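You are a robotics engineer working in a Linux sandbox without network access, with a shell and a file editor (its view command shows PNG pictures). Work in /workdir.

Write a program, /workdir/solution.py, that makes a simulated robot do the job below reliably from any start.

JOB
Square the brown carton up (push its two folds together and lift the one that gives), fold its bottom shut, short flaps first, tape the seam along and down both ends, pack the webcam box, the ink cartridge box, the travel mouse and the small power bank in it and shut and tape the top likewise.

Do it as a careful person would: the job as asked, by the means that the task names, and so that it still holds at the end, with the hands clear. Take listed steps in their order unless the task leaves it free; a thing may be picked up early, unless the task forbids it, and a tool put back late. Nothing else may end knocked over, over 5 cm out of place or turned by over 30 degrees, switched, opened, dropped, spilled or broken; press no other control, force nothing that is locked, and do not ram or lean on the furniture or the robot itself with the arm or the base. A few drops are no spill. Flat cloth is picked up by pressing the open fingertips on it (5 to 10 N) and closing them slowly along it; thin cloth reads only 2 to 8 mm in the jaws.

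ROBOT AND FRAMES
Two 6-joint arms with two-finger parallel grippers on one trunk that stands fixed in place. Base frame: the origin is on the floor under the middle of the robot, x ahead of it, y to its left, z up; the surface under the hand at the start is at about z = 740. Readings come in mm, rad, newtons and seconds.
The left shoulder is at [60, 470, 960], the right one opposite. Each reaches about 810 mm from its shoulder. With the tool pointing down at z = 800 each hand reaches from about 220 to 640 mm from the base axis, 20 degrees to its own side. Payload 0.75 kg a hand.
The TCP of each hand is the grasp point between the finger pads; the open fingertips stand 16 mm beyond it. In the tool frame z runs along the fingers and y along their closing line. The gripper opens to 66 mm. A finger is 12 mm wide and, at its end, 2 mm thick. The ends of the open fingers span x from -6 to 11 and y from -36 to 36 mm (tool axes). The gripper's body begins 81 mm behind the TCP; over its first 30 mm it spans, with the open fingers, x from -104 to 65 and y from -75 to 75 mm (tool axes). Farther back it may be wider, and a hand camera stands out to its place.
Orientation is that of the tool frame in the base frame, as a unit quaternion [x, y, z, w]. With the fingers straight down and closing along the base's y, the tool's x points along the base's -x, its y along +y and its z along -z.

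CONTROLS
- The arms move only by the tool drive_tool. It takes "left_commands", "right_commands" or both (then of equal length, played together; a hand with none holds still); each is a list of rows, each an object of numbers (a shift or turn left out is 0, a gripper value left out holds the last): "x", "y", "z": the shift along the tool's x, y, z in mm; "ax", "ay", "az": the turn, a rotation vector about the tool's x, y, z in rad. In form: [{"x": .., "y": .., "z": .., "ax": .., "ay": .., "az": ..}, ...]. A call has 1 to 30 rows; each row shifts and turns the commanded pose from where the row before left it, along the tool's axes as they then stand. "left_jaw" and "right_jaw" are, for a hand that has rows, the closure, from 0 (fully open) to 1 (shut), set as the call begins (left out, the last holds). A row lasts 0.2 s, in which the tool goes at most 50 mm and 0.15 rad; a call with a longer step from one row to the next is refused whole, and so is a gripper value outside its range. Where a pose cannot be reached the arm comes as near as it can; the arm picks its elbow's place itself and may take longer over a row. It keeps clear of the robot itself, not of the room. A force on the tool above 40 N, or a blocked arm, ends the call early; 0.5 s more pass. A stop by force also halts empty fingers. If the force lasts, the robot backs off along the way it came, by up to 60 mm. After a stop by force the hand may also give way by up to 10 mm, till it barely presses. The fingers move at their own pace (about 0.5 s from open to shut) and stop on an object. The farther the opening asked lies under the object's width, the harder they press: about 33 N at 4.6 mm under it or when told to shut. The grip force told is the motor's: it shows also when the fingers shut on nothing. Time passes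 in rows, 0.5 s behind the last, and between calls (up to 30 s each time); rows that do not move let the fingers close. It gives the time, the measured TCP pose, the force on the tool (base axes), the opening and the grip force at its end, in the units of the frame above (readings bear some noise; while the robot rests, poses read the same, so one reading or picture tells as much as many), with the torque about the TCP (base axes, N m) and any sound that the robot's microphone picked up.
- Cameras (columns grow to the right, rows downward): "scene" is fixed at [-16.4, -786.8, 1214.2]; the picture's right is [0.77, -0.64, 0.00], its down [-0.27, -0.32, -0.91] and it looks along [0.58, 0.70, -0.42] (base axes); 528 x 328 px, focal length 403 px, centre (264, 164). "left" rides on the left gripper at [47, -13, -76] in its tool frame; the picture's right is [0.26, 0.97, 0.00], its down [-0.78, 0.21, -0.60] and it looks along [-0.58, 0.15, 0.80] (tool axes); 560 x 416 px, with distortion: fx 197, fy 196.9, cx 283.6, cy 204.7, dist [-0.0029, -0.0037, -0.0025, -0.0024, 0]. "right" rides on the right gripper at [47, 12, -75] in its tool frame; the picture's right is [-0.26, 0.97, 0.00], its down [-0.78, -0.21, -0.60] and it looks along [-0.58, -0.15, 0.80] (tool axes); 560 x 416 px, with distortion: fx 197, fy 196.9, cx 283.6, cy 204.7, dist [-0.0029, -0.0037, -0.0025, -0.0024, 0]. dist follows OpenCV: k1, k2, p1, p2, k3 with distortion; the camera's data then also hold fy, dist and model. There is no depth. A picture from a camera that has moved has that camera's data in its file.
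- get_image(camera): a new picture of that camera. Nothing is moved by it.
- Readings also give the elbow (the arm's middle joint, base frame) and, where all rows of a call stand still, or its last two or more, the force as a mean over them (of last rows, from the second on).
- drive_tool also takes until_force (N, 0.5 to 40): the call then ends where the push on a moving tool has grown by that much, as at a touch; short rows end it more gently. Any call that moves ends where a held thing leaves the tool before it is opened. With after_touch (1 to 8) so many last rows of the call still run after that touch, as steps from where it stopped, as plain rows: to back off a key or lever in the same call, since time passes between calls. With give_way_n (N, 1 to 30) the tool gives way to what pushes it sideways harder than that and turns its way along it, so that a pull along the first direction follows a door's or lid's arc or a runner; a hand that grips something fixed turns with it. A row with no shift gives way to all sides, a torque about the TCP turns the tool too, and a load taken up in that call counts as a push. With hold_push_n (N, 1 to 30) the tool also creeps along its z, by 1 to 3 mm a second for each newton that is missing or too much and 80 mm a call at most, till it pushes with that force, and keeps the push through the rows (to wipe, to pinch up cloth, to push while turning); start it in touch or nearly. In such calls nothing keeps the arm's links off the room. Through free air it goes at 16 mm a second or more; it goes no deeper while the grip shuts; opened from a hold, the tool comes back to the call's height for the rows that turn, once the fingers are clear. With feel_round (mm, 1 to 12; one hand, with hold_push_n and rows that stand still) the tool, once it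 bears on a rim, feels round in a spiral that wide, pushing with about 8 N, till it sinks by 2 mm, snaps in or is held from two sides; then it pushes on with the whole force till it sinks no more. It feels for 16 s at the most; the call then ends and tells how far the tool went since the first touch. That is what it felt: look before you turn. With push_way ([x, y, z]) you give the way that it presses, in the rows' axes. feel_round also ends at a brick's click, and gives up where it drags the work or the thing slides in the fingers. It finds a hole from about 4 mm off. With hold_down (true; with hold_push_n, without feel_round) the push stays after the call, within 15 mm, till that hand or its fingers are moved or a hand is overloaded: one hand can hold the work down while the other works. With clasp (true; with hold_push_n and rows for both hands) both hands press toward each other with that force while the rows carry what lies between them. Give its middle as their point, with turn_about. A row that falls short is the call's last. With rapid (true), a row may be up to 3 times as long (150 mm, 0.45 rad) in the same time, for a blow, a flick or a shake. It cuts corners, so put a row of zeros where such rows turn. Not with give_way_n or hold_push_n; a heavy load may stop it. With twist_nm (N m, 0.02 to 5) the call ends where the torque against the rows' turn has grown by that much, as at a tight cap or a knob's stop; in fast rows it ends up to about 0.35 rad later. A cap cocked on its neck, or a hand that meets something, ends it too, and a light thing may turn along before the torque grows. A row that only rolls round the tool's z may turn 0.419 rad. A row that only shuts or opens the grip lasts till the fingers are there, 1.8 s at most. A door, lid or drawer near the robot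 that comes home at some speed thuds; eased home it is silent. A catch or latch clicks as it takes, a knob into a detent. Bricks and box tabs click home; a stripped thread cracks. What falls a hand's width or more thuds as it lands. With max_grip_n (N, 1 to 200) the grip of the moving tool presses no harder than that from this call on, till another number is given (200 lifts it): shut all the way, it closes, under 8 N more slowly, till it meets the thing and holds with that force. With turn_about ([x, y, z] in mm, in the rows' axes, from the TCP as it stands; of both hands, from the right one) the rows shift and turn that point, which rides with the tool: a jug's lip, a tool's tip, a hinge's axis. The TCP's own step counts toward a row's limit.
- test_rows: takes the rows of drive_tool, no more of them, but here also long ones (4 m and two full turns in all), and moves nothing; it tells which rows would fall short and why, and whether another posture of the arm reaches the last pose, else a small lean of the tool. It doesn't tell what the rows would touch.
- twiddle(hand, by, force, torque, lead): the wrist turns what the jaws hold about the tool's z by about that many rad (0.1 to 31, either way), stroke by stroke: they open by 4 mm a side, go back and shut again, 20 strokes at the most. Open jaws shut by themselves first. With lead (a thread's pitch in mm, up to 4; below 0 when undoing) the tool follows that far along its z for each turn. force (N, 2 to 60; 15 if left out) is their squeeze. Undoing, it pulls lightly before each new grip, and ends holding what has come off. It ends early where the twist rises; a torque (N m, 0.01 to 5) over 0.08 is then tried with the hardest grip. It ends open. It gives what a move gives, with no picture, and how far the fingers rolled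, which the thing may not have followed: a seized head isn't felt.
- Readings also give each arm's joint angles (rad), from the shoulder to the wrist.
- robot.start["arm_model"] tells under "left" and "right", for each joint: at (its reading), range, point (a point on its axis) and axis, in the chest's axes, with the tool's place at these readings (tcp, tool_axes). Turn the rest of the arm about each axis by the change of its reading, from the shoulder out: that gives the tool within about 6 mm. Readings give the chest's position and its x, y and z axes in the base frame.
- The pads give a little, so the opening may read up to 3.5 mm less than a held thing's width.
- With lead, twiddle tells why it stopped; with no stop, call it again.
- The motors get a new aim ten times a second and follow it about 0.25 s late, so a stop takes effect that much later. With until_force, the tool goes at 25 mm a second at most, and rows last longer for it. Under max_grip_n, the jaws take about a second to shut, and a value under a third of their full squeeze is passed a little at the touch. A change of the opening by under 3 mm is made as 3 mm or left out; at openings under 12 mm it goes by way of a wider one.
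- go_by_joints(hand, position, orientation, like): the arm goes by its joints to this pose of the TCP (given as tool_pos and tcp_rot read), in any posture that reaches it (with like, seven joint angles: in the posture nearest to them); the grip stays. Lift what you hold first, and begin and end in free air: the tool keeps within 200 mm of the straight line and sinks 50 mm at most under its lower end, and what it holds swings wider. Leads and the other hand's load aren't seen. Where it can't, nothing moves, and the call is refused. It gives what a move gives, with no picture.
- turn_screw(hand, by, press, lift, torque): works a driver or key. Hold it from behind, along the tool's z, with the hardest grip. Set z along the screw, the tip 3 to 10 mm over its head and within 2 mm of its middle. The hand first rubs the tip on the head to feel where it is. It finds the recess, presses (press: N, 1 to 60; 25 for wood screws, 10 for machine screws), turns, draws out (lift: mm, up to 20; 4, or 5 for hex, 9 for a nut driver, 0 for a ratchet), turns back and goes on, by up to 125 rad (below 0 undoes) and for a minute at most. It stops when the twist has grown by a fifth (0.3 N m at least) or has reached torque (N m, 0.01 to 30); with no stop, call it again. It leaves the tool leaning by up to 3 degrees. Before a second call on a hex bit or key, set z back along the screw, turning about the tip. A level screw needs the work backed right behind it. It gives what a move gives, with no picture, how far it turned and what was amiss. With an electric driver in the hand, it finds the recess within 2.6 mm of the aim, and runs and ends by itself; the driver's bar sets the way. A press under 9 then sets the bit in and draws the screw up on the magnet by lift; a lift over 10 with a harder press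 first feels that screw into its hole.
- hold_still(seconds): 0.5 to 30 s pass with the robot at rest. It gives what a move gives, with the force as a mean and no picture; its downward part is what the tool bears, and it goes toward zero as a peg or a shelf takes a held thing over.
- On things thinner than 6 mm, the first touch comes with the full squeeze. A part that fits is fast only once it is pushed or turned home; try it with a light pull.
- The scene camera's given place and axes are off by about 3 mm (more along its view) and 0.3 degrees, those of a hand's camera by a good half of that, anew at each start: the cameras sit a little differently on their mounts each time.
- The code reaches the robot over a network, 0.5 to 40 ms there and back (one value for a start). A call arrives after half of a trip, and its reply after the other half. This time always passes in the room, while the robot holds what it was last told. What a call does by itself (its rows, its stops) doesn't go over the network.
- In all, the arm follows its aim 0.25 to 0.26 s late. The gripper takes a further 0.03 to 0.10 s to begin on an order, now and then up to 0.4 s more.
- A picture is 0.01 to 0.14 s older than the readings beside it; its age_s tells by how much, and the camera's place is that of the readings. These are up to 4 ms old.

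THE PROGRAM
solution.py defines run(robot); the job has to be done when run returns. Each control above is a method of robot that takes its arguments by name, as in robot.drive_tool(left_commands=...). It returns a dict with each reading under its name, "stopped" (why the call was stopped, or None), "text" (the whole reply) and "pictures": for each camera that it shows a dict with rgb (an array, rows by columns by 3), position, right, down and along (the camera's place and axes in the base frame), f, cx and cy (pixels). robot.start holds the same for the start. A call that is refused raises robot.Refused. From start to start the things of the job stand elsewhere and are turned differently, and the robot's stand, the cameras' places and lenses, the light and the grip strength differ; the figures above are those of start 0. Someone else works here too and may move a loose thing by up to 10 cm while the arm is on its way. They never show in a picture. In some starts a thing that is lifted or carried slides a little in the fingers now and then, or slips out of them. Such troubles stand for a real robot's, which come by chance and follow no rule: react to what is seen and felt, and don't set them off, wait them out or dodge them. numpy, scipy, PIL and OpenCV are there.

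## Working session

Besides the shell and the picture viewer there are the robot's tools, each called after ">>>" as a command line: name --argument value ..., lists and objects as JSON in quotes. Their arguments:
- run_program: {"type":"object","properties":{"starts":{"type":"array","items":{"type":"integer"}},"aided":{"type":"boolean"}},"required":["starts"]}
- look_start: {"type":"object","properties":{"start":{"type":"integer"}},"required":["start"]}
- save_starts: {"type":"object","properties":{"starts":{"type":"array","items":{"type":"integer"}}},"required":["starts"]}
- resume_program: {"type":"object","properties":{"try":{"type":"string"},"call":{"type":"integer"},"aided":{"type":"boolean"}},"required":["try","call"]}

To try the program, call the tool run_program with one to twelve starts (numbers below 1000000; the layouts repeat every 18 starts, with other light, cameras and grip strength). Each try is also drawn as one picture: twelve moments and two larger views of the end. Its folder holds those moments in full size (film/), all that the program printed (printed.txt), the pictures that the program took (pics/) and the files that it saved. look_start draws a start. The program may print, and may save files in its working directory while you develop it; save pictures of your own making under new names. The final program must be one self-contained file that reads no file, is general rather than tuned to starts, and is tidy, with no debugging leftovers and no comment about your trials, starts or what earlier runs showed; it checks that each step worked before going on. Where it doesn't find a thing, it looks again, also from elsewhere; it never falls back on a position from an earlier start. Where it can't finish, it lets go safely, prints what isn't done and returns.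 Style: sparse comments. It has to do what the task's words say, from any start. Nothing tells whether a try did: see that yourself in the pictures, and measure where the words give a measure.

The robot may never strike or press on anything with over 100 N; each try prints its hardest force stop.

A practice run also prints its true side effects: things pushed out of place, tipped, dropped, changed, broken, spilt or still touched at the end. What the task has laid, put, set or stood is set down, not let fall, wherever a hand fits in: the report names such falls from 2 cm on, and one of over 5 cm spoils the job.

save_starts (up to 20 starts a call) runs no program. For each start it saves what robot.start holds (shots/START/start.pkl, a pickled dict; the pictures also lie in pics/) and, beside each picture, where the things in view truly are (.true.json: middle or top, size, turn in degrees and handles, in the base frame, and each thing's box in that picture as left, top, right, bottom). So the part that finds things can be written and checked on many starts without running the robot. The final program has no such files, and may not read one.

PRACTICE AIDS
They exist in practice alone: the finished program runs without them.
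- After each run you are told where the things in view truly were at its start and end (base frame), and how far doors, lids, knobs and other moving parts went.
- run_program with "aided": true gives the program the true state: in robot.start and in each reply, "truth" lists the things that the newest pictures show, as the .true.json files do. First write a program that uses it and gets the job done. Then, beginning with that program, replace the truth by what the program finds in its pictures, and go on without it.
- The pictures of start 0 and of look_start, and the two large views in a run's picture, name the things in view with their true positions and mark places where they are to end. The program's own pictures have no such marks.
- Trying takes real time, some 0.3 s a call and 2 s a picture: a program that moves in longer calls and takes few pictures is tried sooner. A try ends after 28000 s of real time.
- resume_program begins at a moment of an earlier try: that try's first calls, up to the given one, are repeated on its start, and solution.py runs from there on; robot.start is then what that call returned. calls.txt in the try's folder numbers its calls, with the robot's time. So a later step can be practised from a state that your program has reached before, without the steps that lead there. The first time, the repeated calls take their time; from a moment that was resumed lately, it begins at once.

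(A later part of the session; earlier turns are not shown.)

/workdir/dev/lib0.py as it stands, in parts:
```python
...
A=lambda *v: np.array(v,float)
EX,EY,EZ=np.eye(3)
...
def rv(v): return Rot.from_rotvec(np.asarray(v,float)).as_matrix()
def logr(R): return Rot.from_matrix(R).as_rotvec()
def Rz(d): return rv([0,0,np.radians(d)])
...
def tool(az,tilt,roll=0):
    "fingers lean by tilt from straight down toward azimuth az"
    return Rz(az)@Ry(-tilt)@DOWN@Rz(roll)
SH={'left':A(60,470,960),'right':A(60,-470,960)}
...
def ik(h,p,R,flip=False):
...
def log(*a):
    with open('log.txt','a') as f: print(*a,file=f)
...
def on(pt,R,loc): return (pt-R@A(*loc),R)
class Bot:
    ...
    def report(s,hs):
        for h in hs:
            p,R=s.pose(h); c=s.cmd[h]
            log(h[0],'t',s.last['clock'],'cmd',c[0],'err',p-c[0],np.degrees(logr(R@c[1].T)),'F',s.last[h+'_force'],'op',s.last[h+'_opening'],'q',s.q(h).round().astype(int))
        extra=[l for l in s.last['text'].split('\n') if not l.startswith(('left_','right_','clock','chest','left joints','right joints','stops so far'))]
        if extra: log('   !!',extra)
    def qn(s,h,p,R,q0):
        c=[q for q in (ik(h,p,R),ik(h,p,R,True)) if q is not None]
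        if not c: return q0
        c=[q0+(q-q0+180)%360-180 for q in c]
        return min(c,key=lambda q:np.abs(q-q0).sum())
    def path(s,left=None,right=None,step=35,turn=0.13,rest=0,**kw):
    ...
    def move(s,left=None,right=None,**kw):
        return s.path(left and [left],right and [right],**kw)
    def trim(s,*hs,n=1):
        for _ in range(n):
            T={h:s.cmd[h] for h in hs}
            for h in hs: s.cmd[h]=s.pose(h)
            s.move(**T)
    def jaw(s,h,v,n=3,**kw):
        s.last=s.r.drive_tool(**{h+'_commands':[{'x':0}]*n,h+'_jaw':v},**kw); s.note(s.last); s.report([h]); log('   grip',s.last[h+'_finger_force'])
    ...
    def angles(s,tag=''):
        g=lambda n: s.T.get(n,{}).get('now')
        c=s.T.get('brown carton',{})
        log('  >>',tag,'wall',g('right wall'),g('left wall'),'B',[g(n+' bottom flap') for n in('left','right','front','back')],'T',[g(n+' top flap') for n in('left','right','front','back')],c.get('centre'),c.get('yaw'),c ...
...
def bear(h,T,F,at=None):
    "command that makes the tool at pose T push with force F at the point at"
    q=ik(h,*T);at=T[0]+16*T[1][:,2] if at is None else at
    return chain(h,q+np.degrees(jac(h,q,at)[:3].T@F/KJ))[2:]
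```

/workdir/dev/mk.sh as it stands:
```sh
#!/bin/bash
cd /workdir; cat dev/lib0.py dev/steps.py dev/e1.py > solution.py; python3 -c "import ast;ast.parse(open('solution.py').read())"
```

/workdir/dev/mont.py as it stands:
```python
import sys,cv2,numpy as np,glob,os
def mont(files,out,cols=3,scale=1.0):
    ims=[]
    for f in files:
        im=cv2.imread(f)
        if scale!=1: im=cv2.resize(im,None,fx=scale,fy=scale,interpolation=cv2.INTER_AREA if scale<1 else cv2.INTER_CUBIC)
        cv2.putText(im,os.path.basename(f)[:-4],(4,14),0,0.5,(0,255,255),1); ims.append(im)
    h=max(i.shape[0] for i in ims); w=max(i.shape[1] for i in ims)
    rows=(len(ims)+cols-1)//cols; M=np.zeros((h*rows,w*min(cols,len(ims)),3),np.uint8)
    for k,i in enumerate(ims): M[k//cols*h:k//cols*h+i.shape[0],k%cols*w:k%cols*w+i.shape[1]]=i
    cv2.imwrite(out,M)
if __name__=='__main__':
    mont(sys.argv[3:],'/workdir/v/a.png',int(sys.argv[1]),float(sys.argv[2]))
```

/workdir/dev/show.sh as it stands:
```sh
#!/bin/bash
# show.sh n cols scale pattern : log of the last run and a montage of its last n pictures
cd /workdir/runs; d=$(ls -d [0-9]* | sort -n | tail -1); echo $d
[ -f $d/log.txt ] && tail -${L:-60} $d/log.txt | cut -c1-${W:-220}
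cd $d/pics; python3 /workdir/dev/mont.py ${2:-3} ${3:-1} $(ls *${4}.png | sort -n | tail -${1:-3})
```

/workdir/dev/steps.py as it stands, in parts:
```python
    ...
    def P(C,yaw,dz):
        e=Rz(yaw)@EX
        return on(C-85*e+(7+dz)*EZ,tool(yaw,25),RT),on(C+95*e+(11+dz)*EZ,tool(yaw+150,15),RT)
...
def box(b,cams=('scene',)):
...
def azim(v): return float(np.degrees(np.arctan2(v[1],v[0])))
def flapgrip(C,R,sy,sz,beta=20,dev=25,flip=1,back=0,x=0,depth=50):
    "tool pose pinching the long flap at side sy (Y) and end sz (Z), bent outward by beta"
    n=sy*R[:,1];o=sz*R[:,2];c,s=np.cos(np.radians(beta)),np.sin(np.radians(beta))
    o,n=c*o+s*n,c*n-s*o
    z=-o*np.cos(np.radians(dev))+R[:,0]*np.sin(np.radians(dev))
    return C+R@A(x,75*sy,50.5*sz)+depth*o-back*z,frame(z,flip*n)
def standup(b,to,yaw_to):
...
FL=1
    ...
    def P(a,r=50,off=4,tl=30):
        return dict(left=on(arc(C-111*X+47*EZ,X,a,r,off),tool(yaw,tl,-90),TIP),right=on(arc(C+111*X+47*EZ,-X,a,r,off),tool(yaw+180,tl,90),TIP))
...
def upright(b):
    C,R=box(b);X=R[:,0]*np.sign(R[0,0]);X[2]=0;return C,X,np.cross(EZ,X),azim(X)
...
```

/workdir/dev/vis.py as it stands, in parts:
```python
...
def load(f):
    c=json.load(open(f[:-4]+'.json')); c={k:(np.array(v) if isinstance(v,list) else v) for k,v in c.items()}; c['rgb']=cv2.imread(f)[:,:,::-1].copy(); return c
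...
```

```bash
cd /workdir; W=170 dev/show.sh 6 3 0.8 ""
```

```text
046_start17
l t 352.1 cmd [433.2  56.1 837. ] err [0. 0. 0.] [0. 0. 0.] F [-4.7, 18.2, 4.5] op 65.9 q [30 52 70 64 74 63]
r t 352.1 cmd [ 338.7 -116.7  837.5] err [0. 0. 0.] [0. 0. 0.] F [-11.0, -17.5, 6.7] op 65.9 q [ 47  21 136 161  37   9]
  box [386.2 -32.  866.7] X [ 87.2 -49.    0.1] Z [   0.1    0.  -100. ] n 6 res 1.0
l t 353.5 cmd [408.6  74.  822.9] err [0. 0. 0.] [0. 0. 0.] F [19.8, 6.5, -9.3] op 65.9 q [30 49 80 65 71 58]
r t 353.5 cmd [317.7 -98.3 839.1] err [0. 0. 0.] [0. 0. 0.] F [-2.7, -7.8, 1.1] op 65.9 q [ 52  22 136 170  37   5]
  box [374.5 -14.3 873.8] X [ 87.8 -47.9  -0.2] Z [ -4.9  -8.7 -99.5] n 5 res 0.9
l t 355.7 cmd [461.   42.8 836.9] err [0. 0. 0.] [0. 0. 0.] F [-9.0, 18.7, 2.8] op 65.9 q [30 58 58 63 76 69]
r t 355.7 cmd [ 364.9 -128.6  838.8] err [0. 0. 0.] [0. 0. 0.] F [-15.2, -16.9, 4.3] op 65.9 q [ 41  22 134 153  37  13]
  box [420.5 -48.5 878.2] X [ 87.3 -47.3  11.8] Z [ 10.5  -5.3 -99.3] n 6 res 1.5
l t 357.1 cmd [436.7  59.3 823.2] err [0. 0. 0.] [0. 0. 0.] F [21.7, 4.9, -7.8] op 65.9 q [30 54 69 63 74 63]
r t 357.1 cmd [ 345.5 -113.1  837.8] err [0. 0. 0.] [0. 0. 0.] F [-1.0, -9.2, -2.6] op 65.9 q [ 46  22 134 161  37   9]
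  box [403.3 -30.5 872.9] X [ 88.1 -47.4  -0. ] Z [ -4.1  -7.6 -99.6] n 6 res 1.1
l t 358.5 cmd [435.3  59.2 823. ] err [0. 0. 0.] [0. 0. 0.] F [13.6, 7.8, -7.7] op 0.0 q [30 54 69 63 74 63]
r t 358.5 cmd [ 339.8 -109.9  837.2] err [0. 0. 0.] [0. 0. 0.] F [-2.6, -5.3, -4.0] op 0.0 q [ 47  22 134 161  37   9]
  box [373.7 -14.5 873. ] X [ 84.2 -53.9   0.8] Z [ -3.3  -6.6 -99.7] n 6 res 1.4
l t 359.9 cmd [435.2  59.  823.4] err [0. 0. 0.] [0. 0. 0.] F [13.4, 8.1, -8.0] op 0.0 q [30 54 69 63 74 63]
r t 359.9 cmd [ 339.6 -110.   837.1] err [0. 0. 0.] [0. 0. 0.] F [-3.2, -6.2, -3.1] op 0.0 q [ 47  22 134 161  37   9]
  box [373.4 -14.4 873.1] X [ 84.2 -54.    1.3] Z [ -2.8  -6.7 -99.7] n 6 res 1.4
l t 361.3 cmd [436.2  58.3 865.7] err [0. 0. 0.] [0. 0. 0.] F [19.4, 4.2, -8.1] op 0.0 q [30 49 70 63 75 66]
r t 361.3 cmd [ 338.6 -110.5  873.5] err [0. 0. 0.] [0. 0. 0.] F [-2.1, -6.9, -7.6] op 0.0 q [ 47  15 135 157  30  13]
  box [334.   8. 897.] X [ 79.9 -51.1  31.7] Z [ 24.6 -20.4 -94.8] n 6 res 1.3
l t 362.7 cmd [437.2  58.5 840.2] err [0. 0. 0.] [0. 0. 0.] F [1.3, 13.9, 3.5] op 0.0 q [30 52 70 64 74 63]
r t 362.7 cmd [ 336.7 -108.3  840.6] err [0. 0. 0.] [0. 0. 0.] F [-7.8, -12.4, 5.3] op 0.0 q [ 48  22 135 161  37   9]
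  box [352.9  -4.9 879.7] X [ 81.4 -56.4  14.3] Z [ 12.4  -7.1 -99. ] n 6 res 1.4
```

```bash
cd /workdir
ls dev v; cat dev/vis.py; cat dev/plot.py | head -40; python3 - <<'E'
import json
for s in range(18):
    T={}
    for c in('scene','left','right'):
        import glob
        for f in glob.glob(f'shots/{s}/pics/*{c}.true.json'):
            for t in json.load(open(f))['things']: T[t['name']]=t
    print(s,' | '.join('%s %d,%d %d'%(n[:6],*t['centre'][:2],t['yaw']) for n,t in sorted(T.items()) if 'flap' not in n and 'wall' not in n and 'inside' not in n))
E
```

```text
dev:
e1.py
enh.py
fitk.py
gl.sh
lib0.py
mk.sh
mont.py
plot.py
show.sh
steps.py
vis.py

v:
a.png
b.png
b1.png
b2.png
b3.png
scenes0.png
scenes1.png
import numpy as np,cv2,json
def load(f):
    c=json.load(open(f[:-4]+'.json')); c={k:(np.array(v) if isinstance(v,list) else v) for k,v in c.items()}; c['rgb']=cv2.imread(f)[:,:,::-1].copy(); return c
def proj(c,P):
    d=np.asarray(P,float)-c['position']; z=d@c['along']; x=d@c['right']/z; y=d@c['down']/z
    if 'dist' in c:
        k1,k2,p1,p2,k3=c['dist']; r=x*x+y*y; k=1+k1*r+k2*r*r+k3*r**3
        x,y=x*k+2*p1*x*y+p2*(r+2*x*x),y*k+p1*(r+2*y*y)+2*p2*x*y
    return np.stack([c['cx']+c['f']*x,c['cy']+c.get('fy',c['f'])*y],-1)
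def rect(c,o,u,v,ur,vr,s=2,grid=20,gamma=1):
    U,V=np.meshgrid(np.arange(ur[0],ur[1],1/s),np.arange(vr[0],vr[1],1/s))
    px=proj(c,o+U[...,None]*u+V[...,None]*v).astype(np.float32)
    im=cv2.remap(c['rgb'][:,:,::-1],px[...,0],px[...,1],cv2.INTER_CUBIC)
    im=(255*(im/255.)**gamma).astype(np.uint8)
    if grid:
        ov=im.copy()
        for a in range(-(-ur[0]//grid)*grid,ur[1],grid):
            x=int((a-ur[0])*s); cv2.line(ov,(x,0),(x,im.shape[0]),(0,255,255) if a else (0,0,255),1); cv2.putText(im,str(a),(x+1,10),0,0.35,(0,0,255),1);cv2.putText(ov,str(a),(x+1,10),0,0.35,(0,0,255),1)
        for a in range(-(-vr[0]//grid)*grid,vr[1],grid):
            y=int((a-vr[0])*s); cv2.line(ov,(0,y),(im.shape[1],y),(0,255,255) if a else (0,0,255),1); cv2.putText(im,str(a),(1,y-1),0,0.35,(0,0,255),1);cv2.putText(ov,str(a),(1,y-1),0,0.35,(0,0,255),1)
        im=cv2.addWeighted(im,0.7,ov,0.3,0)
    return im
import cv2,numpy as np
def panel(series,w=250,h=220,title=''):
    im=np.full((h,w,3),255,np.uint8);X=np.concatenate([s[0] for s in series]);Y=np.concatenate([s[1] for s in series])
    x0,x1,y0,y1=X.min(),X.max()+1e-9,Y.min(),Y.max()+1e-9
    f=lambda x,y:(int(8+(x-x0)/(x1-x0)*(w-16)),int(h-18-(y-y0)/(y1-y0)*(h-36)))
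    cv2.line(im,f(x0,0),f(x1,0),(200,)*3);cv2.line(im,f(0,y0),f(0,y1),(200,)*3);cv2.rectangle(im,(0,0),(w-1,h-1),(150,)*3)
    for x,y,c in series:
        for a,b in zip(x,y): cv2.circle(im,f(a,b),2,c,-1)
    cv2.putText(im,'%s y %.2f..%.2f'%(title,y0,y1),(3,12),0,.4,(0,0,0));cv2.putText(im,'x %.2f..%.2f'%(x0,x1),(3,h-4),0,.4,(0,0,0))
    return im
def grid(P,f='/workdir/v/b.png'): cv2.imwrite(f,np.vstack([np.hstack(r) for r in P]))
0 brown  432,-212 -89 | ink ca 605,148 -34 | small  442,138 -98 | travel 428,-31 2 | webcam 571,35 45
1 brown  420,-216 -55 | ink ca 528,145 119 | small  328,130 38 | travel 489,10 -97 | webcam 617,78 76
2 ink ca 310,-6 -108 | small  632,205 37 | travel 412,89 -114 | webcam 545,74 -62
3 folded 523,424 -91 | folded 520,420 -89 | ink ca 496,39 60 | small  367,50 -72 | travel 546,-101 -38 | webcam 380,-76 39
4 blue t 457,-543 -10 | brown  410,-169 -103 | ink ca 443,174 15 | small  306,55 -76 | travel 478,58 117 | webcam 596,144 161
5 brown  429,-121 -125 | ink ca 392,235 -160 | leafle 695,-103 -104 | small  296,213 -91 | travel 282,93 174 | webcam 457,139 -104
6 blue t 429,-468 11 | brown  367,-114 -70 | ink ca 552,168 -17 | leafle 763,-121 -92 | small  312,232 55 | travel 376,103 -111 | webcam 579,77 -1
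7 brown  470,-44 -96 | ink ca 430,163 -134 | small  394,287 59 | travel 310,121 -16 | webcam 548,160 -37
8 brown  434,-68 -61 | ink ca 332,173 7 | small  583,162 -104 | travel 474,183 -59 | webcam 614,366 -97
9 brown  445,-114 -84 | ink ca 500,212 -132 | small  329,204 124 | travel 437,47 -103 | webcam 624,112 43
10 brown  395,-124 -119 | ink ca 433,246 -122 | small  535,56 -89 | travel 336,130 -59 | webcam 564,194 -143
11 blue t 439,-557 -4 | brown  408,-230 -118 | ink ca 487,-62 -168 | leafle 776,-202 -89 | small  303,89 99 | travel 402,33 -136 | webcam 513,82 99
12 blue t 412,-486 10 | brown  378,-85 -90 | ink ca 380,220 66 | small  529,251 -70 | travel 430,61 87 | webcam 570,50 130
13 brown  501,-37 -84 | ink ca 528,272 177 | small  341,312 120 | travel 496,129 72 | webcam 617,174 -30
14 blue t 432,-560 34 | brown  303,-128 -91 | ink ca 499,142 29 | small  273,110 -91 | travel 437,48 -103 | webcam 599,17 41
15 brown  346,-28 -85 | ink ca 662,168 14 | leafle 710,-127 -102 | small  324,163 112 | travel 507,159 -113 | webcam 334,293 -170
16 brown  424,-103 -104 | ink ca 429,208 50 | leafle 773,-326 -93 | small  301,150 -82 | travel 450,101 -88 | webcam 565,74 14
17 brown  430,-156 -78 | ink ca 507,255 125 | small  588,127 7 | travel 452,78 -115 | webcam 330,61 -174
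```

```bash
cd /workdir; cat >> dev/steps.py <<'E'
def tipover(b):
    C,X,Y,yaw=upright(b);P=A(*(C+76.5*Y)[:2],740)
    def pt(a,y,h):
        c,s=np.cos(np.radians(a)),np.sin(np.radians(a));return P+(y*c+h*s)*Y+(h*c-y*s)*EZ
    RL=tool(yaw-65,53);RR=tool(yaw+90,55)
    b.path(left=[on(pt(44,0,155)+40*Y+60*EZ,RL,TIP),on(pt(44,0,155),RL,TIP)],right=[on(pt(0,-200,200),RR,TIP),on(pt(0,-170,150),RR,TIP)],left_jaw=1,right_jaw=0,rest=1);b.trim('left','right');box(b)
    for a in(10,25,41):
        b.move(right=on(pt(a,-153,152),RR,TIP),step=10,rest=1);box(b)
    b.move(right=on(pt(30,-190,150),RR,TIP))
    for a,r in((55,155),(68,158),(80,162),(88,168),(88,195)):
        b.move(left=on(pt(a,0,r),RL,TIP),step=10,rest=1);box(b);b.report(['left'])
    b.move(left=on(pt(88,0,215)+120*EZ,RL,TIP))
def topup(b,to,yaw_to):
    C,R=box(b);sy=1 if R[2,1]>0 else -1;X=R[:,0]*np.sign(R[0,0])
    G=lambda C,R,**k: flapgrip(C,R,sy,1,flip=FL,dev=0,**k)
    log(ik('right',*G(C,R)))
    b.move(right=G(C,R,back=70),right_jaw=0);b.move(right=G(C,R),step=20,rest=1);b.jaw('right',1,4);box(b)
    C1=A(*to,792);P=[]
    for f in(.15,.3,.45,.6,.8,1):
        Rf=Rz(f*(yaw_to-azim(X)))@rv(-X*np.pi/2*f)@R
        P.append(G(A(*(C+f*(C1-C))[:2],740+77*abs(Rf[2,1])+52*abs(Rf[2,2])+25),Rf,beta=20-18*f))
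    b.path(right=P[:3],step=25,turn=.1);box(b);b.path(right=P[3:],step=25,turn=.1,rest=2);box(b)
    b.move(right=G(C1+3*EZ,Rf,beta=2),step=8,rest=1);box(b);b.report(['right'])
    b.jaw('right',.4,3);b.move(right=G(C1,Rf,beta=2,back=80),step=20);box(b);b.angles()
E
cat > dev/e1.py <<'E'
def run(robot):
    b=Bot(robot);b.quiet=True
    C,X,Y,yaw=upright(b);RL=tool(yaw-90,45);q=A(*(C+76.5*Y)[:2],775)
    b.path(left=[on(q+60*Y+220*EZ,RL,TIP),on(q+40*Y+20*EZ,RL,TIP),on(q+15*Y,RL,TIP)],left_jaw=0,right=None)
    b.move(left=on(q-55*Y,RL,TIP),step=10,rest=1);b.move(left=on(q+20*Y+60*EZ,RL,TIP))
    tipover(b)
    topup(b,(385,-30),-30)
E
dev/mk.sh; sed -n 220,226p runs/043_start17/calls.txt | cut -c1-160; grep -n "^[lr] t" runs/043_start17/log.txt | head -14 | cut -c1-170
```

```text
220 332.8 s drive_tool
221 334.0 s drive_tool
222 334.0 s get_image
223 339.3 s drive_tool
224 339.4 s get_image
225 340.1 s drive_tool
226 342.0 s go_by_joints
1:r t 331.3 cmd [ 506.2 -548.   763. ] err [12.4 -2.9  9.7] [-0.3 -1.7  0.1] F [1.0, -1.4, 1.4] op 21.9 q [ -10   37   92    0   49 -173]
2:r t 332.8 cmd [ 506.2 -548.   763. ] err [11.7 -0.7  9.5] [-0.1 -1.5  0.1] F [-3.1, 0.8, 2.0] op 65.9 q [ -10   37   92    0   49 -173]
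6:l t 340.1 cmd [ 350.  220. 1020.] err [-3.8 -0.4  1.3] [-0.6  0.4 -0.5] F [-1.8, 1.4, -0.5] op 65.9 q [ 41  -8 109   1  59   1]
8:l t 342.0 cmd [465.5 110.2 941.9] err [ -4.3   1.  -10.8] [ 1.   0.4 -0.4] F [-13.0, 5.3, 1.0] op 65.9 q [23 44 66 59 86 70]
9:r t 342.8 cmd [ 400. -400.  950.] err [ 3.  -1.4  3.6] [-0.5 -0.9  0. ] F [-7.5, -3.0, -2.1] op 65.9 q [ 12   1 109  -1  69  22]
11:r t 346.2 cmd [ 304.9 -171.5  941.9] err [ 0.9 -1.7 -7.3] [-0.9  0.8 -0.3] F [8.0, 3.6, -2.5] op 65.9 q [ 43  -7 146 137  22  31]
13:l t 350.7 cmd [399.3  22.4 874. ] err [ 33.1  33.7 -14.2] [1.5 0.4 4.8] F [1.6, 14.0, -1.9] op 65.9 q [30 50 70 63 75 65]
14:r t 350.7 cmd [ 339.6 -104.5  877.8] err [  0.  -12.6  -9.9] [-1.6  1.4 -1.4] F [-13.2, -18.3, 5.1] op 65.9 q [ 47  15 136 158  31  12]
16:l t 351.9 cmd [399.3  22.4 899. ] err [ 32.2  33.8 -22.2] [1.7 1.  5.1] F [7.2, 8.1, -6.7] op 65.9 q [30 48 70 63 76 68]
17:r t 351.9 cmd [ 339.2 -104.8  902.5] err [ -0.7 -12.2 -17. ] [-1.6  1.4 -1.1] F [-4.7, -11.5, -7.9] op 65.9 q [ 47  12 136 155  28  16]
20:l t 354.7 cmd [393.6  62.9 935.2] err [ 32.1  30.6 -15.8] [1.6 0.6 5.3] F [13.8, 9.5, -5.7] op 65.9 q [ 27  29 108 101  58  -2]
21:r t 354.7 cmd [362.9 -84.5 937.7] err [ 1.2 -8.9 -8.8] [-1.3  0.8 -0.7] F [-10.2, -17.1, 4.8] op 65.9 q [ 44  15 132 155  44 -33]
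24:l t 357.3 cmd [397.2  70.7 925.6] err [32.2 33.2  4.7] [-0.6  0.4  5.4] F [-4.1, 20.3, 10.5] op 64.3 q [ 23  39 100 102  81 -50]
25:r t 357.3 cmd [374.7 -79.8 926.9] err [-2.8 -4.7  2.9] [0.7 0.8 0.3] F [-17.0, -22.5, 12.2] op 64.0 q [ 33  30 122 128  73 -67]
```

>>> resume_program --try "043_start17" --call 224 --aided true

```text
start 17: the program ran to its end; ended at 379 s after 40 calls; force stops 0; side effects: none; picture: runs/047_start17/film.png
truly, at the start (base frame, mm): brown carton middle [430.0, -156.0, 742.0], turned -78.0 degrees; webcam box middle [330.0, 61.0, 765.0], turned -174.0 degrees; brown carton inside top [386.0, -165.0, 818.0], turned -78.0 degrees; ink cartridge box middle [507.0, 255.0, 764.0], turned 125.0 degrees; travel mouse middle [452.0, 78.0, 756.0], turned -115.0 degrees; small power bank middle [588.0, 127.0, 751.0], turned 7.0 degrees; brown carton left wall middle [422.0, -122.0, 748.0], turned to 2.0 degrees (shut 90.0, open 0.0); brown carton left bottom flap middle [339.0, -139.0, 748.0], turned to 0.0 degrees (shut 90.0, open 0.0); brown carton back bottom flap middle [374.0, -321.0, 751.0], turned to 0.0 degrees (shut 90.0, open 0.0); brown carton front bottom flap middle [343.0, -175.0, 742.0], turned to 0.0 degrees (shut 90.0, open 0.0); brown carton back wall middle [461.0, -303.0, 751.0], turned to 178.0 degrees (shut 90.0, open 0.0); brown carton left top flap middle [505.0, -104.0, 748.0], turned to 0.0 degrees (shut 90.0, open 0.0); brown carton right bottom flap middle [385.0, -355.0, 744.0], turned to -0.0 degrees (shut 90.0, open 0.0); brown carton right wall middle [468.0, -337.0, 744.0], turned to 2.0 degrees (shut 90.0, open 0.0); brown carton front top flap middle [517.0, -138.0, 742.0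], turned to 0.0 degrees (shut 90.0, open 0.0); brown carton back top flap middle [548.0, -284.0, 751.0], turned to 0.0 degrees (shut 90.0, open 0.0)
truly, at the end (base frame, mm): brown carton middle [342.0, -110.0, 866.0], turned -30.0 degrees; webcam box middle [324.0, 394.0, 765.0], turned 180.0 degrees; brown carton inside top [380.0, -44.0, 911.0], turned -30.0 degrees; ink cartridge box middle [516.0, 264.0, 764.0], turned 117.0 degrees; small power bank middle [588.0, 127.0, 751.0], turned 7.0 degrees; brown carton front bottom flap middle [361.0, -77.0, 917.0], turned to 90.3 degrees (shut 90.0, open 0.0); brown carton left bottom flap middle [316.0, -6.0, 913.0], turned to 90.0 degrees (shut 90.0, open 0.0); brown carton back bottom flap middle [399.0, -10.0, 917.0], turned to 90.3 degrees (shut 90.0, open 0.0); brown carton right bottom flap middle [443.0, -81.0, 913.0], turned to 90.0 degrees (shut 90.0, open 0.0); brown carton left wall middle [283.0, 13.0, 866.0], turned to 90.4 degrees (shut 90.0, open 0.0); brown carton right wall middle [477.0, -99.0, 866.0], turned to 90.4 degrees (shut 90.0, open 0.0); brown carton back wall middle [418.0, 23.0, 866.0], turned to 89.6 degrees (shut 90.0, open 0.0); brown carton front top flap middle [342.0, -110.0, 778.0], turned to 0.3 degrees (shut 90.0, open 0.0); brown carton back top flap middle [418.0, 23.0, 778.0], turned to 0.4 degrees (shut 90.0, open 0.0); brown carton left top flap middle [283.0, 13.0, 782.0], turned to -0.0 degrees (shut 90.0, open 0.0); brown carton right top flap middle [477.0, -100.0, 782.0], turned to -0.0 degrees (shut 90.0, open 0.0)
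truly, parts that move: brown carton left wall turns from 90 (shut) to 0 (open) degrees: 2 at the start, 2 to 90.4 on the way, 90.4 at the end; brown carton left bottom flap turns from 90 (shut) to 0 (open) degrees: 0 at the start, 0 to 90 on the way, 90 at the end; brown carton back bottom flap turns from 90 (shut) to 0 (open) degrees: 0 at the start, 0 to 90.3 on the way, 90.3 at the end; brown carton front bottom flap turns from 90 (shut) to 0 (open) degrees: 0 at the start, 0 to 90.3 on the way, 90.3 at the end; brown carton back wall turns from 90 (shut) to 0 (open) degrees: 178 at the start, 89.6 to 178 on the way, 89.6 at the end; brown carton left top flap turns from 90 (shut) to 0 (open) degrees: 0 at the start, 0 to 0 on the way, -0 at the end; brown carton right bottom flap turns from 90 (shut) to 0 (open) degrees: -0 at the start, -0 to 90 on the way, 90 at the end; brown carton right wall turns from 90 (shut) to 0 (open) degrees: 2 at the start, 2 to 90.4 on the way, 90.4 at the end
```

```bash
cd /workdir; W=170 dev/show.sh 12 4 0.7 "scene"
```

```text
047_start17
   !! ['right hand out of reach, approached as far as the arm can: row 1 (row 1: joint 6 at its end (1 is at the shoulder); short by 5.0 mm and 0.035 rad)']
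  box [380.  -43.5 866.5] X [ 86.4 -50.3   0. ] Z [   0.   -0. -100.] n 8 res 1.8
   LIMIT right [  51.     5.   129.2  171.4   18.6 -181.7]
   LIMIT right [  51.2    6.2  130.3  174.5   21.7 -187.2]
   LIMIT right [  51.5    7.6  131.4  176.7   25.  -191.8]
   LIMIT right [  51.8    9.   132.3  178.3   28.3 -195.8]
   LIMIT right [  52.    10.6  133.2  179.5   31.7 -199.4]
   LIMIT right [  52.2   12.2  134.   180.3   35.1 -202.6]
   LIMIT right [  52.3   14.   134.7  180.9   38.5 -205.6]
   LIMIT right [  52.5   15.9  135.3  181.3   42.  -208.5]
   LIMIT right [  52.6   17.9  135.8  181.6   45.5 -211.2]
   LIMIT right [  52.6   20.   136.2  181.7   48.9 -213.8]
   LIMIT right [  52.7   22.1  136.4  181.8   52.4 -216.4]
   LIMIT right [  52.7   24.3  136.6  181.7   55.8 -218.9]
   LIMIT right [  52.7   26.6  136.7  181.6   59.1 -221.4]
   LIMIT right [  52.6   29.   136.7  181.4   62.4 -223.9]
   LIMIT right [  52.5   31.4  136.5  181.1   65.6 -226.3]
   LIMIT right [  52.4   33.8  136.3  180.8   68.8 -228.8]
   LIMIT right [  52.2   36.2  135.9  180.4   71.8 -231.3]
   LIMIT right [  52.    38.6  135.4  179.9   74.7 -233.8]
   LIMIT right [  51.8   41.1  134.8  179.3   77.6 -236.3]
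   LIMIT right [  51.5   43.5  134.2  178.7   80.3 -238.9]
   LIMIT right [  51.2   45.9  133.4  178.    82.8 -241.5]
   LIMIT right [  50.9   48.3  132.6  177.2   85.3 -244.1]
   LIMIT right [  50.5   50.7  131.6  176.4   87.6 -246.8]
   LIMIT right [  50.1   53.   130.6  175.5   89.7 -249.5]
   LIMIT right [  49.7   55.3  129.5  174.5   91.7 -252.2]
   LIMIT right [  49.2   57.5  128.3  173.4   93.6 -255. ]
   LIMIT right [  48.7   59.7  127.1  172.3   95.3 -257.8]
   LIMIT right [  48.2   61.9  125.7  171.1   96.8 -260.7]
   LIMIT right [  47.6   64.   124.4  169.8   98.2 -263.6]
   LIMIT right [  47.    66.   122.9  168.4   99.5 -266.5]
   LIMIT right [  46.4   68.   121.4  167.   100.6 -269.5]
   LIMIT right [  45.8   70.   119.9  165.5  101.6 -272.5]
r t 376.4 cmd [ 334.8 -117.   718.3] err [ 22.2  26.  244.4] [ 25.2  82.  -22.1] F [0.8, 0.3, 3.0] op 0.0 q [  50    4  128  167   17 -176]
   !! ['right hand out of reach, approached as far as the arm can: row 1 (row 1: joint 6 at its end (1 is at the shoulder); short by 6.0 mm and 0.035 rad)']
  box [380.  -43.5 866.5] X [ 86.4 -50.3   0. ] Z [   0.   -0. -100.] n 8 res 1.8
r t 376.4 cmd [357.  -91.  962.7] err [0. 0. 0.] [0. 0. 0.] F [0.8, 0.3, 3.0] op 0.0 q [  50    4  128  167   17 -176]
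   !! ['right hand out of reach, approached as far as the arm can: row 1 (row 1: joint 6 at its end (1 is at the shoulder); short by 6.0 mm and 0.035 rad)']
r t 378.2 cmd [357.  -91.  962.7] err [-0.4 -0.3 -1.1] [-0.1 -0.   0.2] F [-0.6, 1.6, 1.0] op 40.0 q [  50    4  128  166   17 -175]
   grip 0.1
   LIMIT right [  50.6    5.2  130.3  171.4   20.4 -183.1]
   LIMIT right [  51.1    7.6  133.9  176.5   28.2 -193.6]
   LIMIT right [  51.4   10.7  137.   178.9   36.6 -201.6]
   LIMIT right [  51.6   14.7  139.6  180.    45.3 -208.3]
   LIMIT right [  51.6   19.4  141.6  180.3   54.3 -214.4]
   LIMIT right [  51.5   24.8  143.   180.1   63.3 -220.2]
   LIMIT right [  51.1   30.8  143.7  179.5   72.3 -226. ]
   LIMIT right [  50.5   37.1  143.8  178.4   80.9 -231.9]
   LIMIT right [  49.6   43.7  143.1  176.9   88.9 -238.1]
   LIMIT right [  48.4   50.2  141.9  174.8   96.2 -244.6]
   LIMIT right [  47.    56.5  140.   172.   102.5 -251.6]
   LIMIT right [  45.2   62.5  137.6  168.6  107.8 -259.1]
   LIMIT right [  43.1   68.2  134.8  164.4  112.  -267.1]
   LIMIT right [  40.7   73.4  131.7  159.6  115.  -275.5]
   LIMIT right [  39.4   75.9  130.   156.9  116.1 -279.9]
r t 378.9 cmd [ 294.8 -186.2  712.5] err [ 62.1  93.4 246.7] [ 24.4  81.2 -21.3] F [-0.4, 1.2, 4.9] op 40.0 q [  50    5  129  165   18 -175]
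   !! ['right hand out of reach, approached as far as the arm can: row 1 (row 1: joint 6 at its end (1 is at the shoulder); short by 7.0 mm and 0.035 rad)']
  box [380.  -43.5 866.5] X [ 86.4 -50.3   0. ] Z [   0.   -0. -100.] n 8 res 1.8
  >>  wall 90.4 90.4 B [90.0, 90.0, 90.3, 90.3] T [-0.0, -0.0, 0.3, 0.4] [342.0, -110.0, 866.0] -30.0 90
```

View /workdir/v/a.png

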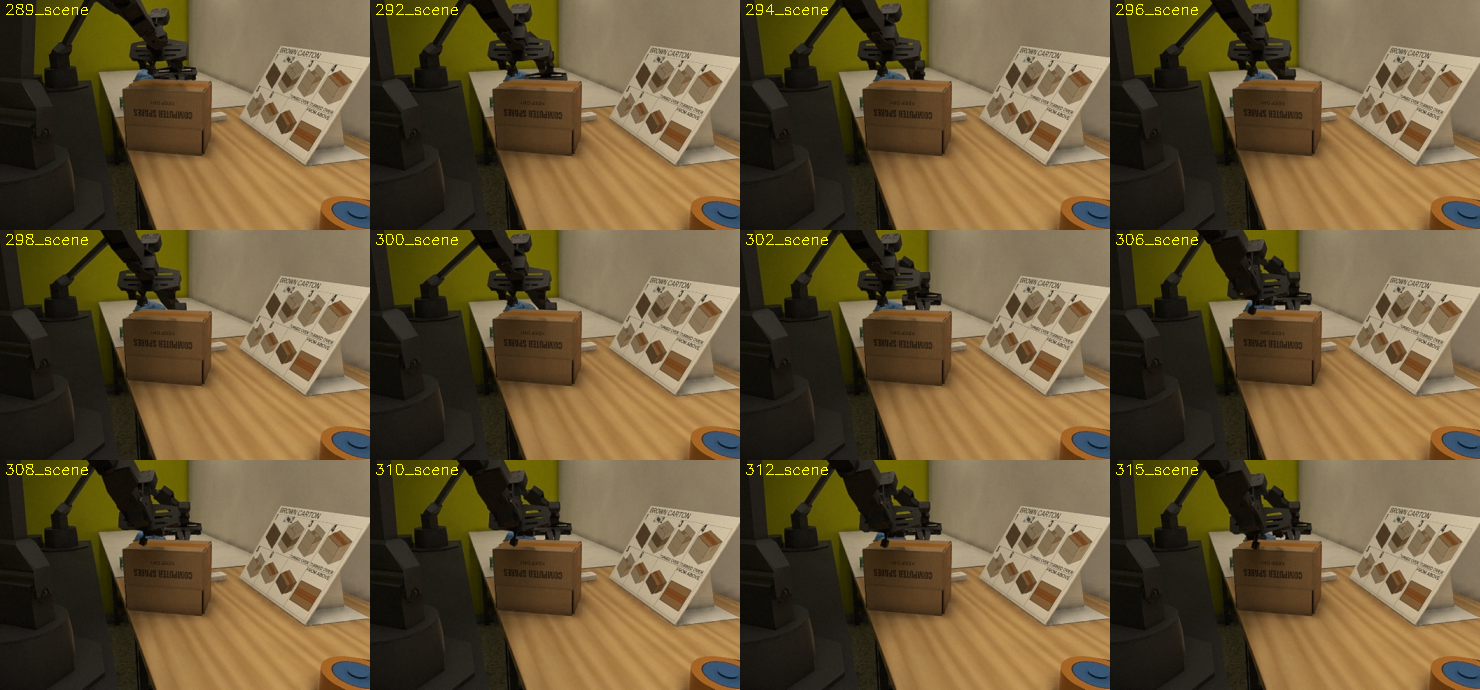

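```bash
cd /workdir; grep -v LIMIT runs/047_start17/log.txt | head -32 | cut -c1-200; grep LIMIT runs/047_start17/log.txt | head -3
```

```text
  box [385.3 -30.4 866.4] X [ 86.9 -49.4  -0.1] Z [  -0.1    0.1 -100. ] n 7 res 2.0
  box [356.2 -81.2 866.5] X [ 86.1 -50.9   0. ] Z [   0.   -0. -100.] n 8 res 1.7
  box [356.2 -81.2 866.5] X [ 86.1 -50.9   0. ] Z [   0.   -0. -100.] n 8 res 1.7
  box [373.2 -54.  866.5] X [ 87.  -49.4   0. ] Z [   0.   -0. -100.] n 8 res 1.4
  box [380.  -43.5 866.5] X [ 86.4 -50.3   0. ] Z [   0.   -0. -100.] n 8 res 1.8
  box [380.  -43.5 866.5] X [ 86.4 -50.3   0. ] Z [   0.   -0. -100.] n 8 res 1.8
  box [380.  -43.5 866.5] X [ 86.4 -50.3   0. ] Z [   0.   -0. -100.] n 8 res 1.8
l t 360.3 cmd [461.  104.8 840.9] err [-4.5 -3.8 -0.7] [-0.  -0.1 -0.4] F [-2.3, 0.5, 3.9] op 0.0 q [  27   39   91   70   52 -117]
  box [380.  -43.5 866.5] X [ 86.4 -50.3   0. ] Z [   0.   -0. -100.] n 8 res 1.8
l t 361.9 cmd [470.9 121.6 811.2] err [-6.8 -2.9 -3.5] [ 0.2  0.4 -0.5] F [-9.0, 3.1, 4.0] op 0.0 q [  25   43   91   71   53 -121]
  box [380.  -43.5 866.5] X [ 86.4 -50.3   0. ] Z [   0.   -0. -100.] n 8 res 1.8
l t 363.5 cmd [477.6 132.8 780.2] err [-7.2 -3.7 -4.8] [ 0.1  0.4 -0.6] F [-7.8, 2.4, 4.2] op 0.0 q [  23   48   89   72   53 -125]
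  box [380.  -43.5 866.5] X [ 86.4 -50.3   0. ] Z [   0.   -0. -100.] n 8 res 1.8
l t 364.9 cmd [481.8 140.  757.9] err [-7.3 -6.8  3.7] [-0.6  0.5 -0.9] F [-13.9, 6.5, 14.4] op 0.0 q [  22   51   88   73   54 -127]
  box [380.  -43.5 866.5] X [ 86.4 -50.3   0. ] Z [   0.   -0. -100.] n 8 res 1.8
l t 366.3 cmd [495.6 163.2 758.8] err [-18.  -23.3   3. ] [-0.9  0.5 -2.6] F [-10.8, -2.2, 9.4] op 0.0 q [  21   51   86   72   56 -128]
  box [380.  -43.5 866.5] X [ 86.4 -50.3   0. ] Z [   0.   -0. -100.] n 8 res 1.8
None
r t 370.9 cmd [438.4  56.8 703.2] err [ -86.7 -148.5  266.4] [-45.1 124.1  65.5] F [1.4, 0.1, 4.8] op 65.9 q [  52    2  127  170   11 -176]
   !! ['right hand out of reach, approached as far as the arm can: row 13 (row 13: joint 6 at its end (1 is at the shoulder); short by 4.0 mm and 0.035 rad)']
r t 372.0 cmd [426.3  36.1 769. ] err [ -74.4 -125.7  198.4] [-46.2 122.5  65.9] F [-1.5, 1.8, 3.5] op 65.9 q [  51    3  128  169   13 -176]
   !! ['right hand out of reach, approached as far as the arm can: row 3 (row 3: joint 6 at its end (1 is at the shoulder); short by 6.0 mm and 0.052 rad)']
r t 373.8 cmd [351.9 -89.6 967.4] err [ 0.4 -0.3 -0.5] [ 0.2  0.2 -0. ] F [1.5, 0.0, 5.1] op 0.0 q [  51    3  128  168   14 -175]
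   grip 16.3
  box [380.  -43.5 866.5] X [ 86.4 -50.3   0. ] Z [   0.   -0. -100.] n 8 res 1.8
r t 374.8 cmd [382.4 -37.2 723.5] err [-27.9 -52.4 241.9] [-11.8 111.8  23.5] F [-1.3, 1.4, 3.8] op 0.0 q [  51    4  128  167   15 -175]
   !! ['right hand out of reach, approached as far as the arm can: row 2 (row 2: joint 6 at its end (1 is at the shoulder); short by 5.0 mm and 0.052 rad)']
  box [380.  -43.5 866.5] X [ 86.4 -50.3   0. ] Z [   0.   -0. -100.] n 8 res 1.8
r t 375.6 cmd [ 334.8 -117.   765.3] err [ 21.1  26.9 200. ] [ 25.4  82.7 -22.5] F [-0.8, 2.9, 4.2] op 0.0 q [  51    4  128  167   16 -175]
   !! ['right hand out of reach, approached as far as the arm can: row 1 (row 1: joint 6 at its end (1 is at the shoulder); short by 5.0 mm and 0.035 rad)']
  box [380.  -43.5 866.5] X [ 86.4 -50.3   0. ] Z [   0.   -0. -100.] n 8 res 1.8
r t 376.4 cmd [ 334.8 -117.   718.3] err [ 22.2  26.  244.4] [ 25.2  82.  -22.1] F [0.8, 0.3, 3.0] op 0.0 q [  50    4  128  167   17 -176]
   LIMIT right [  51.8    2.3  128.2  171.7   10.9 -177.5]
   LIMIT right [  52.6    3.3  128.8  181.2   13.8 -186.7]
   LIMIT right [  54.2    5.6  129.7  191.7   20.2 -196.7]
```

```bash
cd /workdir
cat > dev/dry.py <<'E'
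exec(open('/workdir/dev/lib0.py').read());exec(open('/workdir/dev/steps.py').read())
def chk(h,P,show=True):
    q=ik(h,*P[0]);Q=[q];D=[]
    if q is None: print('unreachable');return
    for a,b in zip(P,P[1:]):
        for f in np.linspace(0,1,21)[1:]:
            p,R=a[0]+f*(b[0]-a[0]),a[1]@rv(f*logr(a[1].T@b[1]))
            q=Bot.qn(None,h,p,R,q);Q.append(q);D.append(np.linalg.norm(p-200*R[:,2]-SH[h]))
    Q=np.array(Q)
    if show: print(h,'min',Q.min(0).round(),'max',Q.max(0).round(),'|q5|min %.0f'%np.abs(Q[:,4]).min(),'dist %.0f'%max(D),'end',Q[-1].round())
    return Q
E
cat > /tmp/t.py <<'E'
exec(open('/workdir/dev/dry.py').read())
yaw=-30;X=Rz(yaw)@EX;Y=Rz(yaw)@EY
R=np.c_[X,EZ,-Y]  # lying, opening toward -Y
for y0 in(-60,0):
  C=A(385,-30,816.5)+(y0+126)*Y
  for FL in(1,-1):
    for dev in(-30,0,30):
      for yt in (-30,-90):
        G=lambda C,R,**k: flapgrip(C,R,1,1,flip=FL,dev=dev,**k)
        C1=A(385,-30,792);P=[(A(400,-400,950),tool(12,0)),G(C,R,back=70),G(C,R)]
        for f in(.15,.3,.45,.6,.8,1):
            Rf=Rz(f*(yt-yaw))@rv(-X*np.pi/2*f)@R
            P.append(G(A(*(C+f*(C1-C))[:2],740+77*abs(Rf[2,1])+52*abs(Rf[2,2])+25),Rf,beta=20-18*f))
        print(y0,FL,dev,yt,end=' ');chk('right',P)
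E
python3 /tmp/t.py
```

```text
-60 1 -30 -30 right min [ 12.   1.  18.   0.  49. -39.] max [ 44.  59. 120. 105.  97.  76.] |q5|min 49 dist 660 end [44. 59. 18. 33. 97. 76.]
-60 1 -30 -90 right min [ 12.   1.  62.   0.  30. -39.] max [ 48.  40. 120. 105.  69. 121.] |q5|min 30 dist 547 end [ 40.  40.  62.  27.  62. 121.]
-60 1 0 -30 right min [ 12.  -4.  16.   0.   8. -79.] max [ 54.  58. 139. 163.  96.  84.] |q5|min 8 dist 650 end [54. 58. 16.  1. 96. 84.]
-60 1 0 -90 right min [  12.   -4.   19.    0.    6. -231.] max [ 60.  58. 139. 356.  99.   3.] |q5|min 6 dist 621 end [  51.   58.   19.  356.   99. -227.]
-60 1 30 -30 right min [ 12. -11.  17.   0. -95. -89.] max [ 74.  61. 140. 149.  69.  54.] |q5|min 3 dist 641 end [ 64.  61.  17. 149. -95. -89.]
-60 1 30 -90 right min [  12.  -11.   18.    0. -104.  -50.] max [ 74.  58. 140. 140.  69.  54.] |q5|min 3 dist 689 end [  66.   58.   18.  140. -104.  -50.]
-60 -1 -30 -30 right min [  12.  -10.   18.    0.   17. -219.] max [ 44.  59. 138. 109.  97.  -0.] |q5|min 17 dist 660 end [  44.   59.   18.   33.   97. -104.]
-60 -1 -30 -90 right min [  12.  -10.   62.    0.   17. -219.] max [ 48.  40. 138. 109.  69.  -0.] |q5|min 17 dist 547 end [ 40.  40.  62.  27.  62. -59.]
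-60 -1 0 -30 right min [  12.  -11.   16. -359.    8.   -6.] max [ 54.  58. 142.   0.  96. 264.] |q5|min 8 dist 650 end [  54.   58.   16. -359.   96.  264.]
-60 -1 0 -90 right min [  12.  -11.   19. -201.    6.  -51.] max [ 60.  58. 142.   0.  99. 103.] |q5|min 6 dist 621 end [ 51.  58.  19.  -4.  99. -47.]
-60 -1 30 -30 right min [  12.   -6.   17. -127.   35.  -89.] max [ 74.  61. 132.   0.  95.  50.] |q5|min 35 dist 641 end [ 64.  61.  17. -31.  95. -89.]
-60 -1 30 -90 right min [  12.   -6.   18. -127.   44.  -50.] max [ 74.  58. 132.   0. 104.  50.] |q5|min 44 dist 689 end [ 66.  58.  18. -40. 104. -50.]
0 1 -30 -30 right min [ 12.   1.  15.   0.  48. -32.] max [ 44.  61. 110. 103.  96.  75.] |q5|min 48 dist 660 end [44. 61. 15. 34. 96. 75.]
0 1 -30 -90 right min [ 12.   1.  62.   0.  31. -32.] max [ 48.  40. 110. 103.  69. 121.] |q5|min 31 dist 547 end [ 40.  40.  62.  27.  62. 121.]
0 1 0 -30 right min [ 12.  -1.  13.   0.   7. -78.] max [ 54.  59. 128. 162.  96.  84.] |q5|min 7 dist 650 end [54. 59. 13.  1. 96. 84.]
0 1 0 -90 right min [  12.   -1.   16.    0.    5. -232.] max [ 60.  58. 128. 352.  97.   6.] |q5|min 5 dist 621 end [  54.   58.   16.  352.   97. -230.]
0 1 30 -30 right min [  12.   -6.   16. -122.    5.   -0.] max [ 72.  61. 132.  19.  94. 223.] |q5|min 5 dist 641 end [ 64.  61.  16. -31.  94.  92.]
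0 1 30 -90 right min [  12.   -6.   15. -122.    5.   -0.] max [ 72.  60. 132.  19.  99. 223.] |q5|min 5 dist 689 end [ 67.  60.  15. -43.  99. 129.]
0 -1 -30 -30 right min [  12.   -7.   15.    0.   15. -212.] max [ 44.  61. 133. 111.  96.  -0.] |q5|min 15 dist 660 end [  44.   61.   15.   34.   96. -105.]
0 -1 -30 -90 right min [  12.   -7.   62.    0.   15. -212.] max [ 48.  40. 133. 111.  69.  -0.] |q5|min 15 dist 547 end [ 40.  40.  62.  27.  62. -59.]
0 -1 0 -30 right min [  12.   -7.   13. -359.    7.   -5.] max [ 54.  59. 133.   0.  96. 264.] |q5|min 7 dist 650 end [  54.   59.   13. -359.   96.  264.]
0 -1 0 -90 right min [  12.   -7.   16. -200.    5.  -52.] max [ 60.  58. 133.   0.  97. 103.] |q5|min 5 dist 621 end [ 54.  58.  16.  -8.  97. -50.]
0 -1 30 -30 right min [  12.   -3.   16. -122.   34.  -88.] max [ 72.  61. 123.   0.  94.  43.] |q5|min 34 dist 641 end [ 64.  61.  16. -31.  94. -88.]
0 -1 30 -90 right min [  12.   -3.   15. -122.   41.  -51.] max [ 72.  60. 123.   0.  99.  43.] |q5|min 41 dist 689 end [ 67.  60.  15. -43.  99. -51.]
```

```bash
cd /workdir; python3 - <<'E'
s=open('dev/steps.py').read()
i=s.index('def tipover(b)')
s=s[:i]+'''def tipway(C,X,Y,yaw,slide=130):
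    P=A(*(C+76.5*Y)[:2],740)
    def pt(a,y,h):
        c,s=np.cos(np.radians(a)),np.sin(np.radians(a));return P+(y*c+h*s-slide*min(a/48,1))*Y+(h*c-y*s)*EZ
    RL=tool(yaw-65,55)
    l=lambda a,y=0,h=145,F=0: (lambda T: bear('left',T,F*(pt(a,-1,0)-pt(a,0,0))) if F else T)(on(pt(a,y,h),RL,TIP))
    r=lambda a,y=0,h=140,F=0: (lambda T: bear('right',T,F*(pt(a,1,0)-pt(a,0,0))) if F else T)(on(pt(a,-153-y,h),tool(yaw+90,40-a/4),TIP))
    return l,r
def tipover(b,F=6):
    C,X,Y,yaw=upright(b);l,r=tipway(C,X,Y,yaw)
    b.path(left=[l(0,50,230),l(0,14)],right=[r(0,50,230),r(0,14)],left_jaw=1,right_jaw=0,rest=1);b.trim('left','right');box(b);b.quiet=False
    b.move(left=l(0,F=F),right=r(0,F=F),step=8,rest=1);box(b)
    for a in(12,24,36,48):
        b.move(left=l(a,F=F),right=r(a,F=F),step=12,rest=1);box(b)
    b.move(left=l(48),right=r(48,0),step=8);box(b);b.move(right=r(48,60));box(b)
    for a,h in((60,155),(72,160),(82,168),(86,190)):
        b.move(left=l(a,0,h),step=10,rest=1);box(b)
    p,R=l(86,0,200);b.move(left=(p+120*EZ,R));b.quiet=True
def topup(b,to,yaw_to):
    C,R=box(b);sy=1 if R[2,1]>0 else -1;X=R[:,0]*np.sign(R[0,0])
    if R[2,2]<-.5: return
    G=lambda C,R,**k: flapgrip(C,R,sy,1,flip=1,dev=-30*sy,**k)
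    log(ik('right',*G(C,R)))
    b.move(right=G(C,R,back=70),right_jaw=0);b.move(right=G(C,R),step=20,rest=1);b.jaw('right',1,4);box(b)
    C1=A(*to,792);P=[]
    for f in(.15,.3,.45,.6,.8,1):
        Rf=Rz(f*(yaw_to-azim(X)))@rv(-X*np.pi/2*f)@R
        P.append(G(A(*(C+f*(C1-C))[:2],740+77*abs(Rf[2,1])+52*abs(Rf[2,2])+25),Rf,beta=20-18*f))
    b.path(right=P[:3],step=25,turn=.1);box(b);b.path(right=P[3:],step=25,turn=.1,rest=2);box(b)
    b.move(right=G(C1+3*EZ,Rf,beta=2),step=8,rest=1);box(b);b.report(['right'])
    b.jaw('right',.4,3);b.move(right=G(C1,Rf,beta=2,back=80),step=20);box(b);b.angles()
'''
open('dev/steps.py','w').write(s)
E
cat > /tmp/t.py <<'E'
exec(open('/workdir/dev/dry.py').read())
yaw=-30;X=Rz(yaw)@EX;Y=Rz(yaw)@EY
l,r=tipway(A(385,-30,866),X,Y,yaw)
chk('left',[(A(350,220,1020),tool(-41,0)),l(0,50,230),l(0,14)]+[l(a,F=6) for a in(0,12,24,36,48)]+[l(a,0,h) for a,h in((60,155),(72,160),(82,168),(86,190))])
chk('right',[(A(400,-400,950),tool(12,0)),r(0,50,230),r(0,14)]+[r(a,F=6) for a in(0,12,24,36,48)]+[r(48,60)])
print(l(48)[0],r(48)[0],l(86,0,190)[0])
E
python3 /tmp/t.py; cat > dev/e1.py <<'E'
def run(robot):
    b=Bot(robot);b.quiet=True
    tipover(b)
    topup(b,(385,-30),-90)
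E
dev/mk.sh
```

```text
left min [  27.    5.   87.   -0.   45. -130.] max [41. 49. 96. 81. 84. -0.] |q5|min 45 dist 478 end [  27.   49.   91.   80.   50. -130.]
right min [ 12. -10.  99.   0.  11. -48.] max [ 51.  12. 125.  41.  69.  -0.] |q5|min 11 dist 436 end [ 50.   2. 103.   6.  48. -13.]
[413.1  28.3 848.7] [356.7 -79.1 962.9] [454.   99.2 764.9]
```

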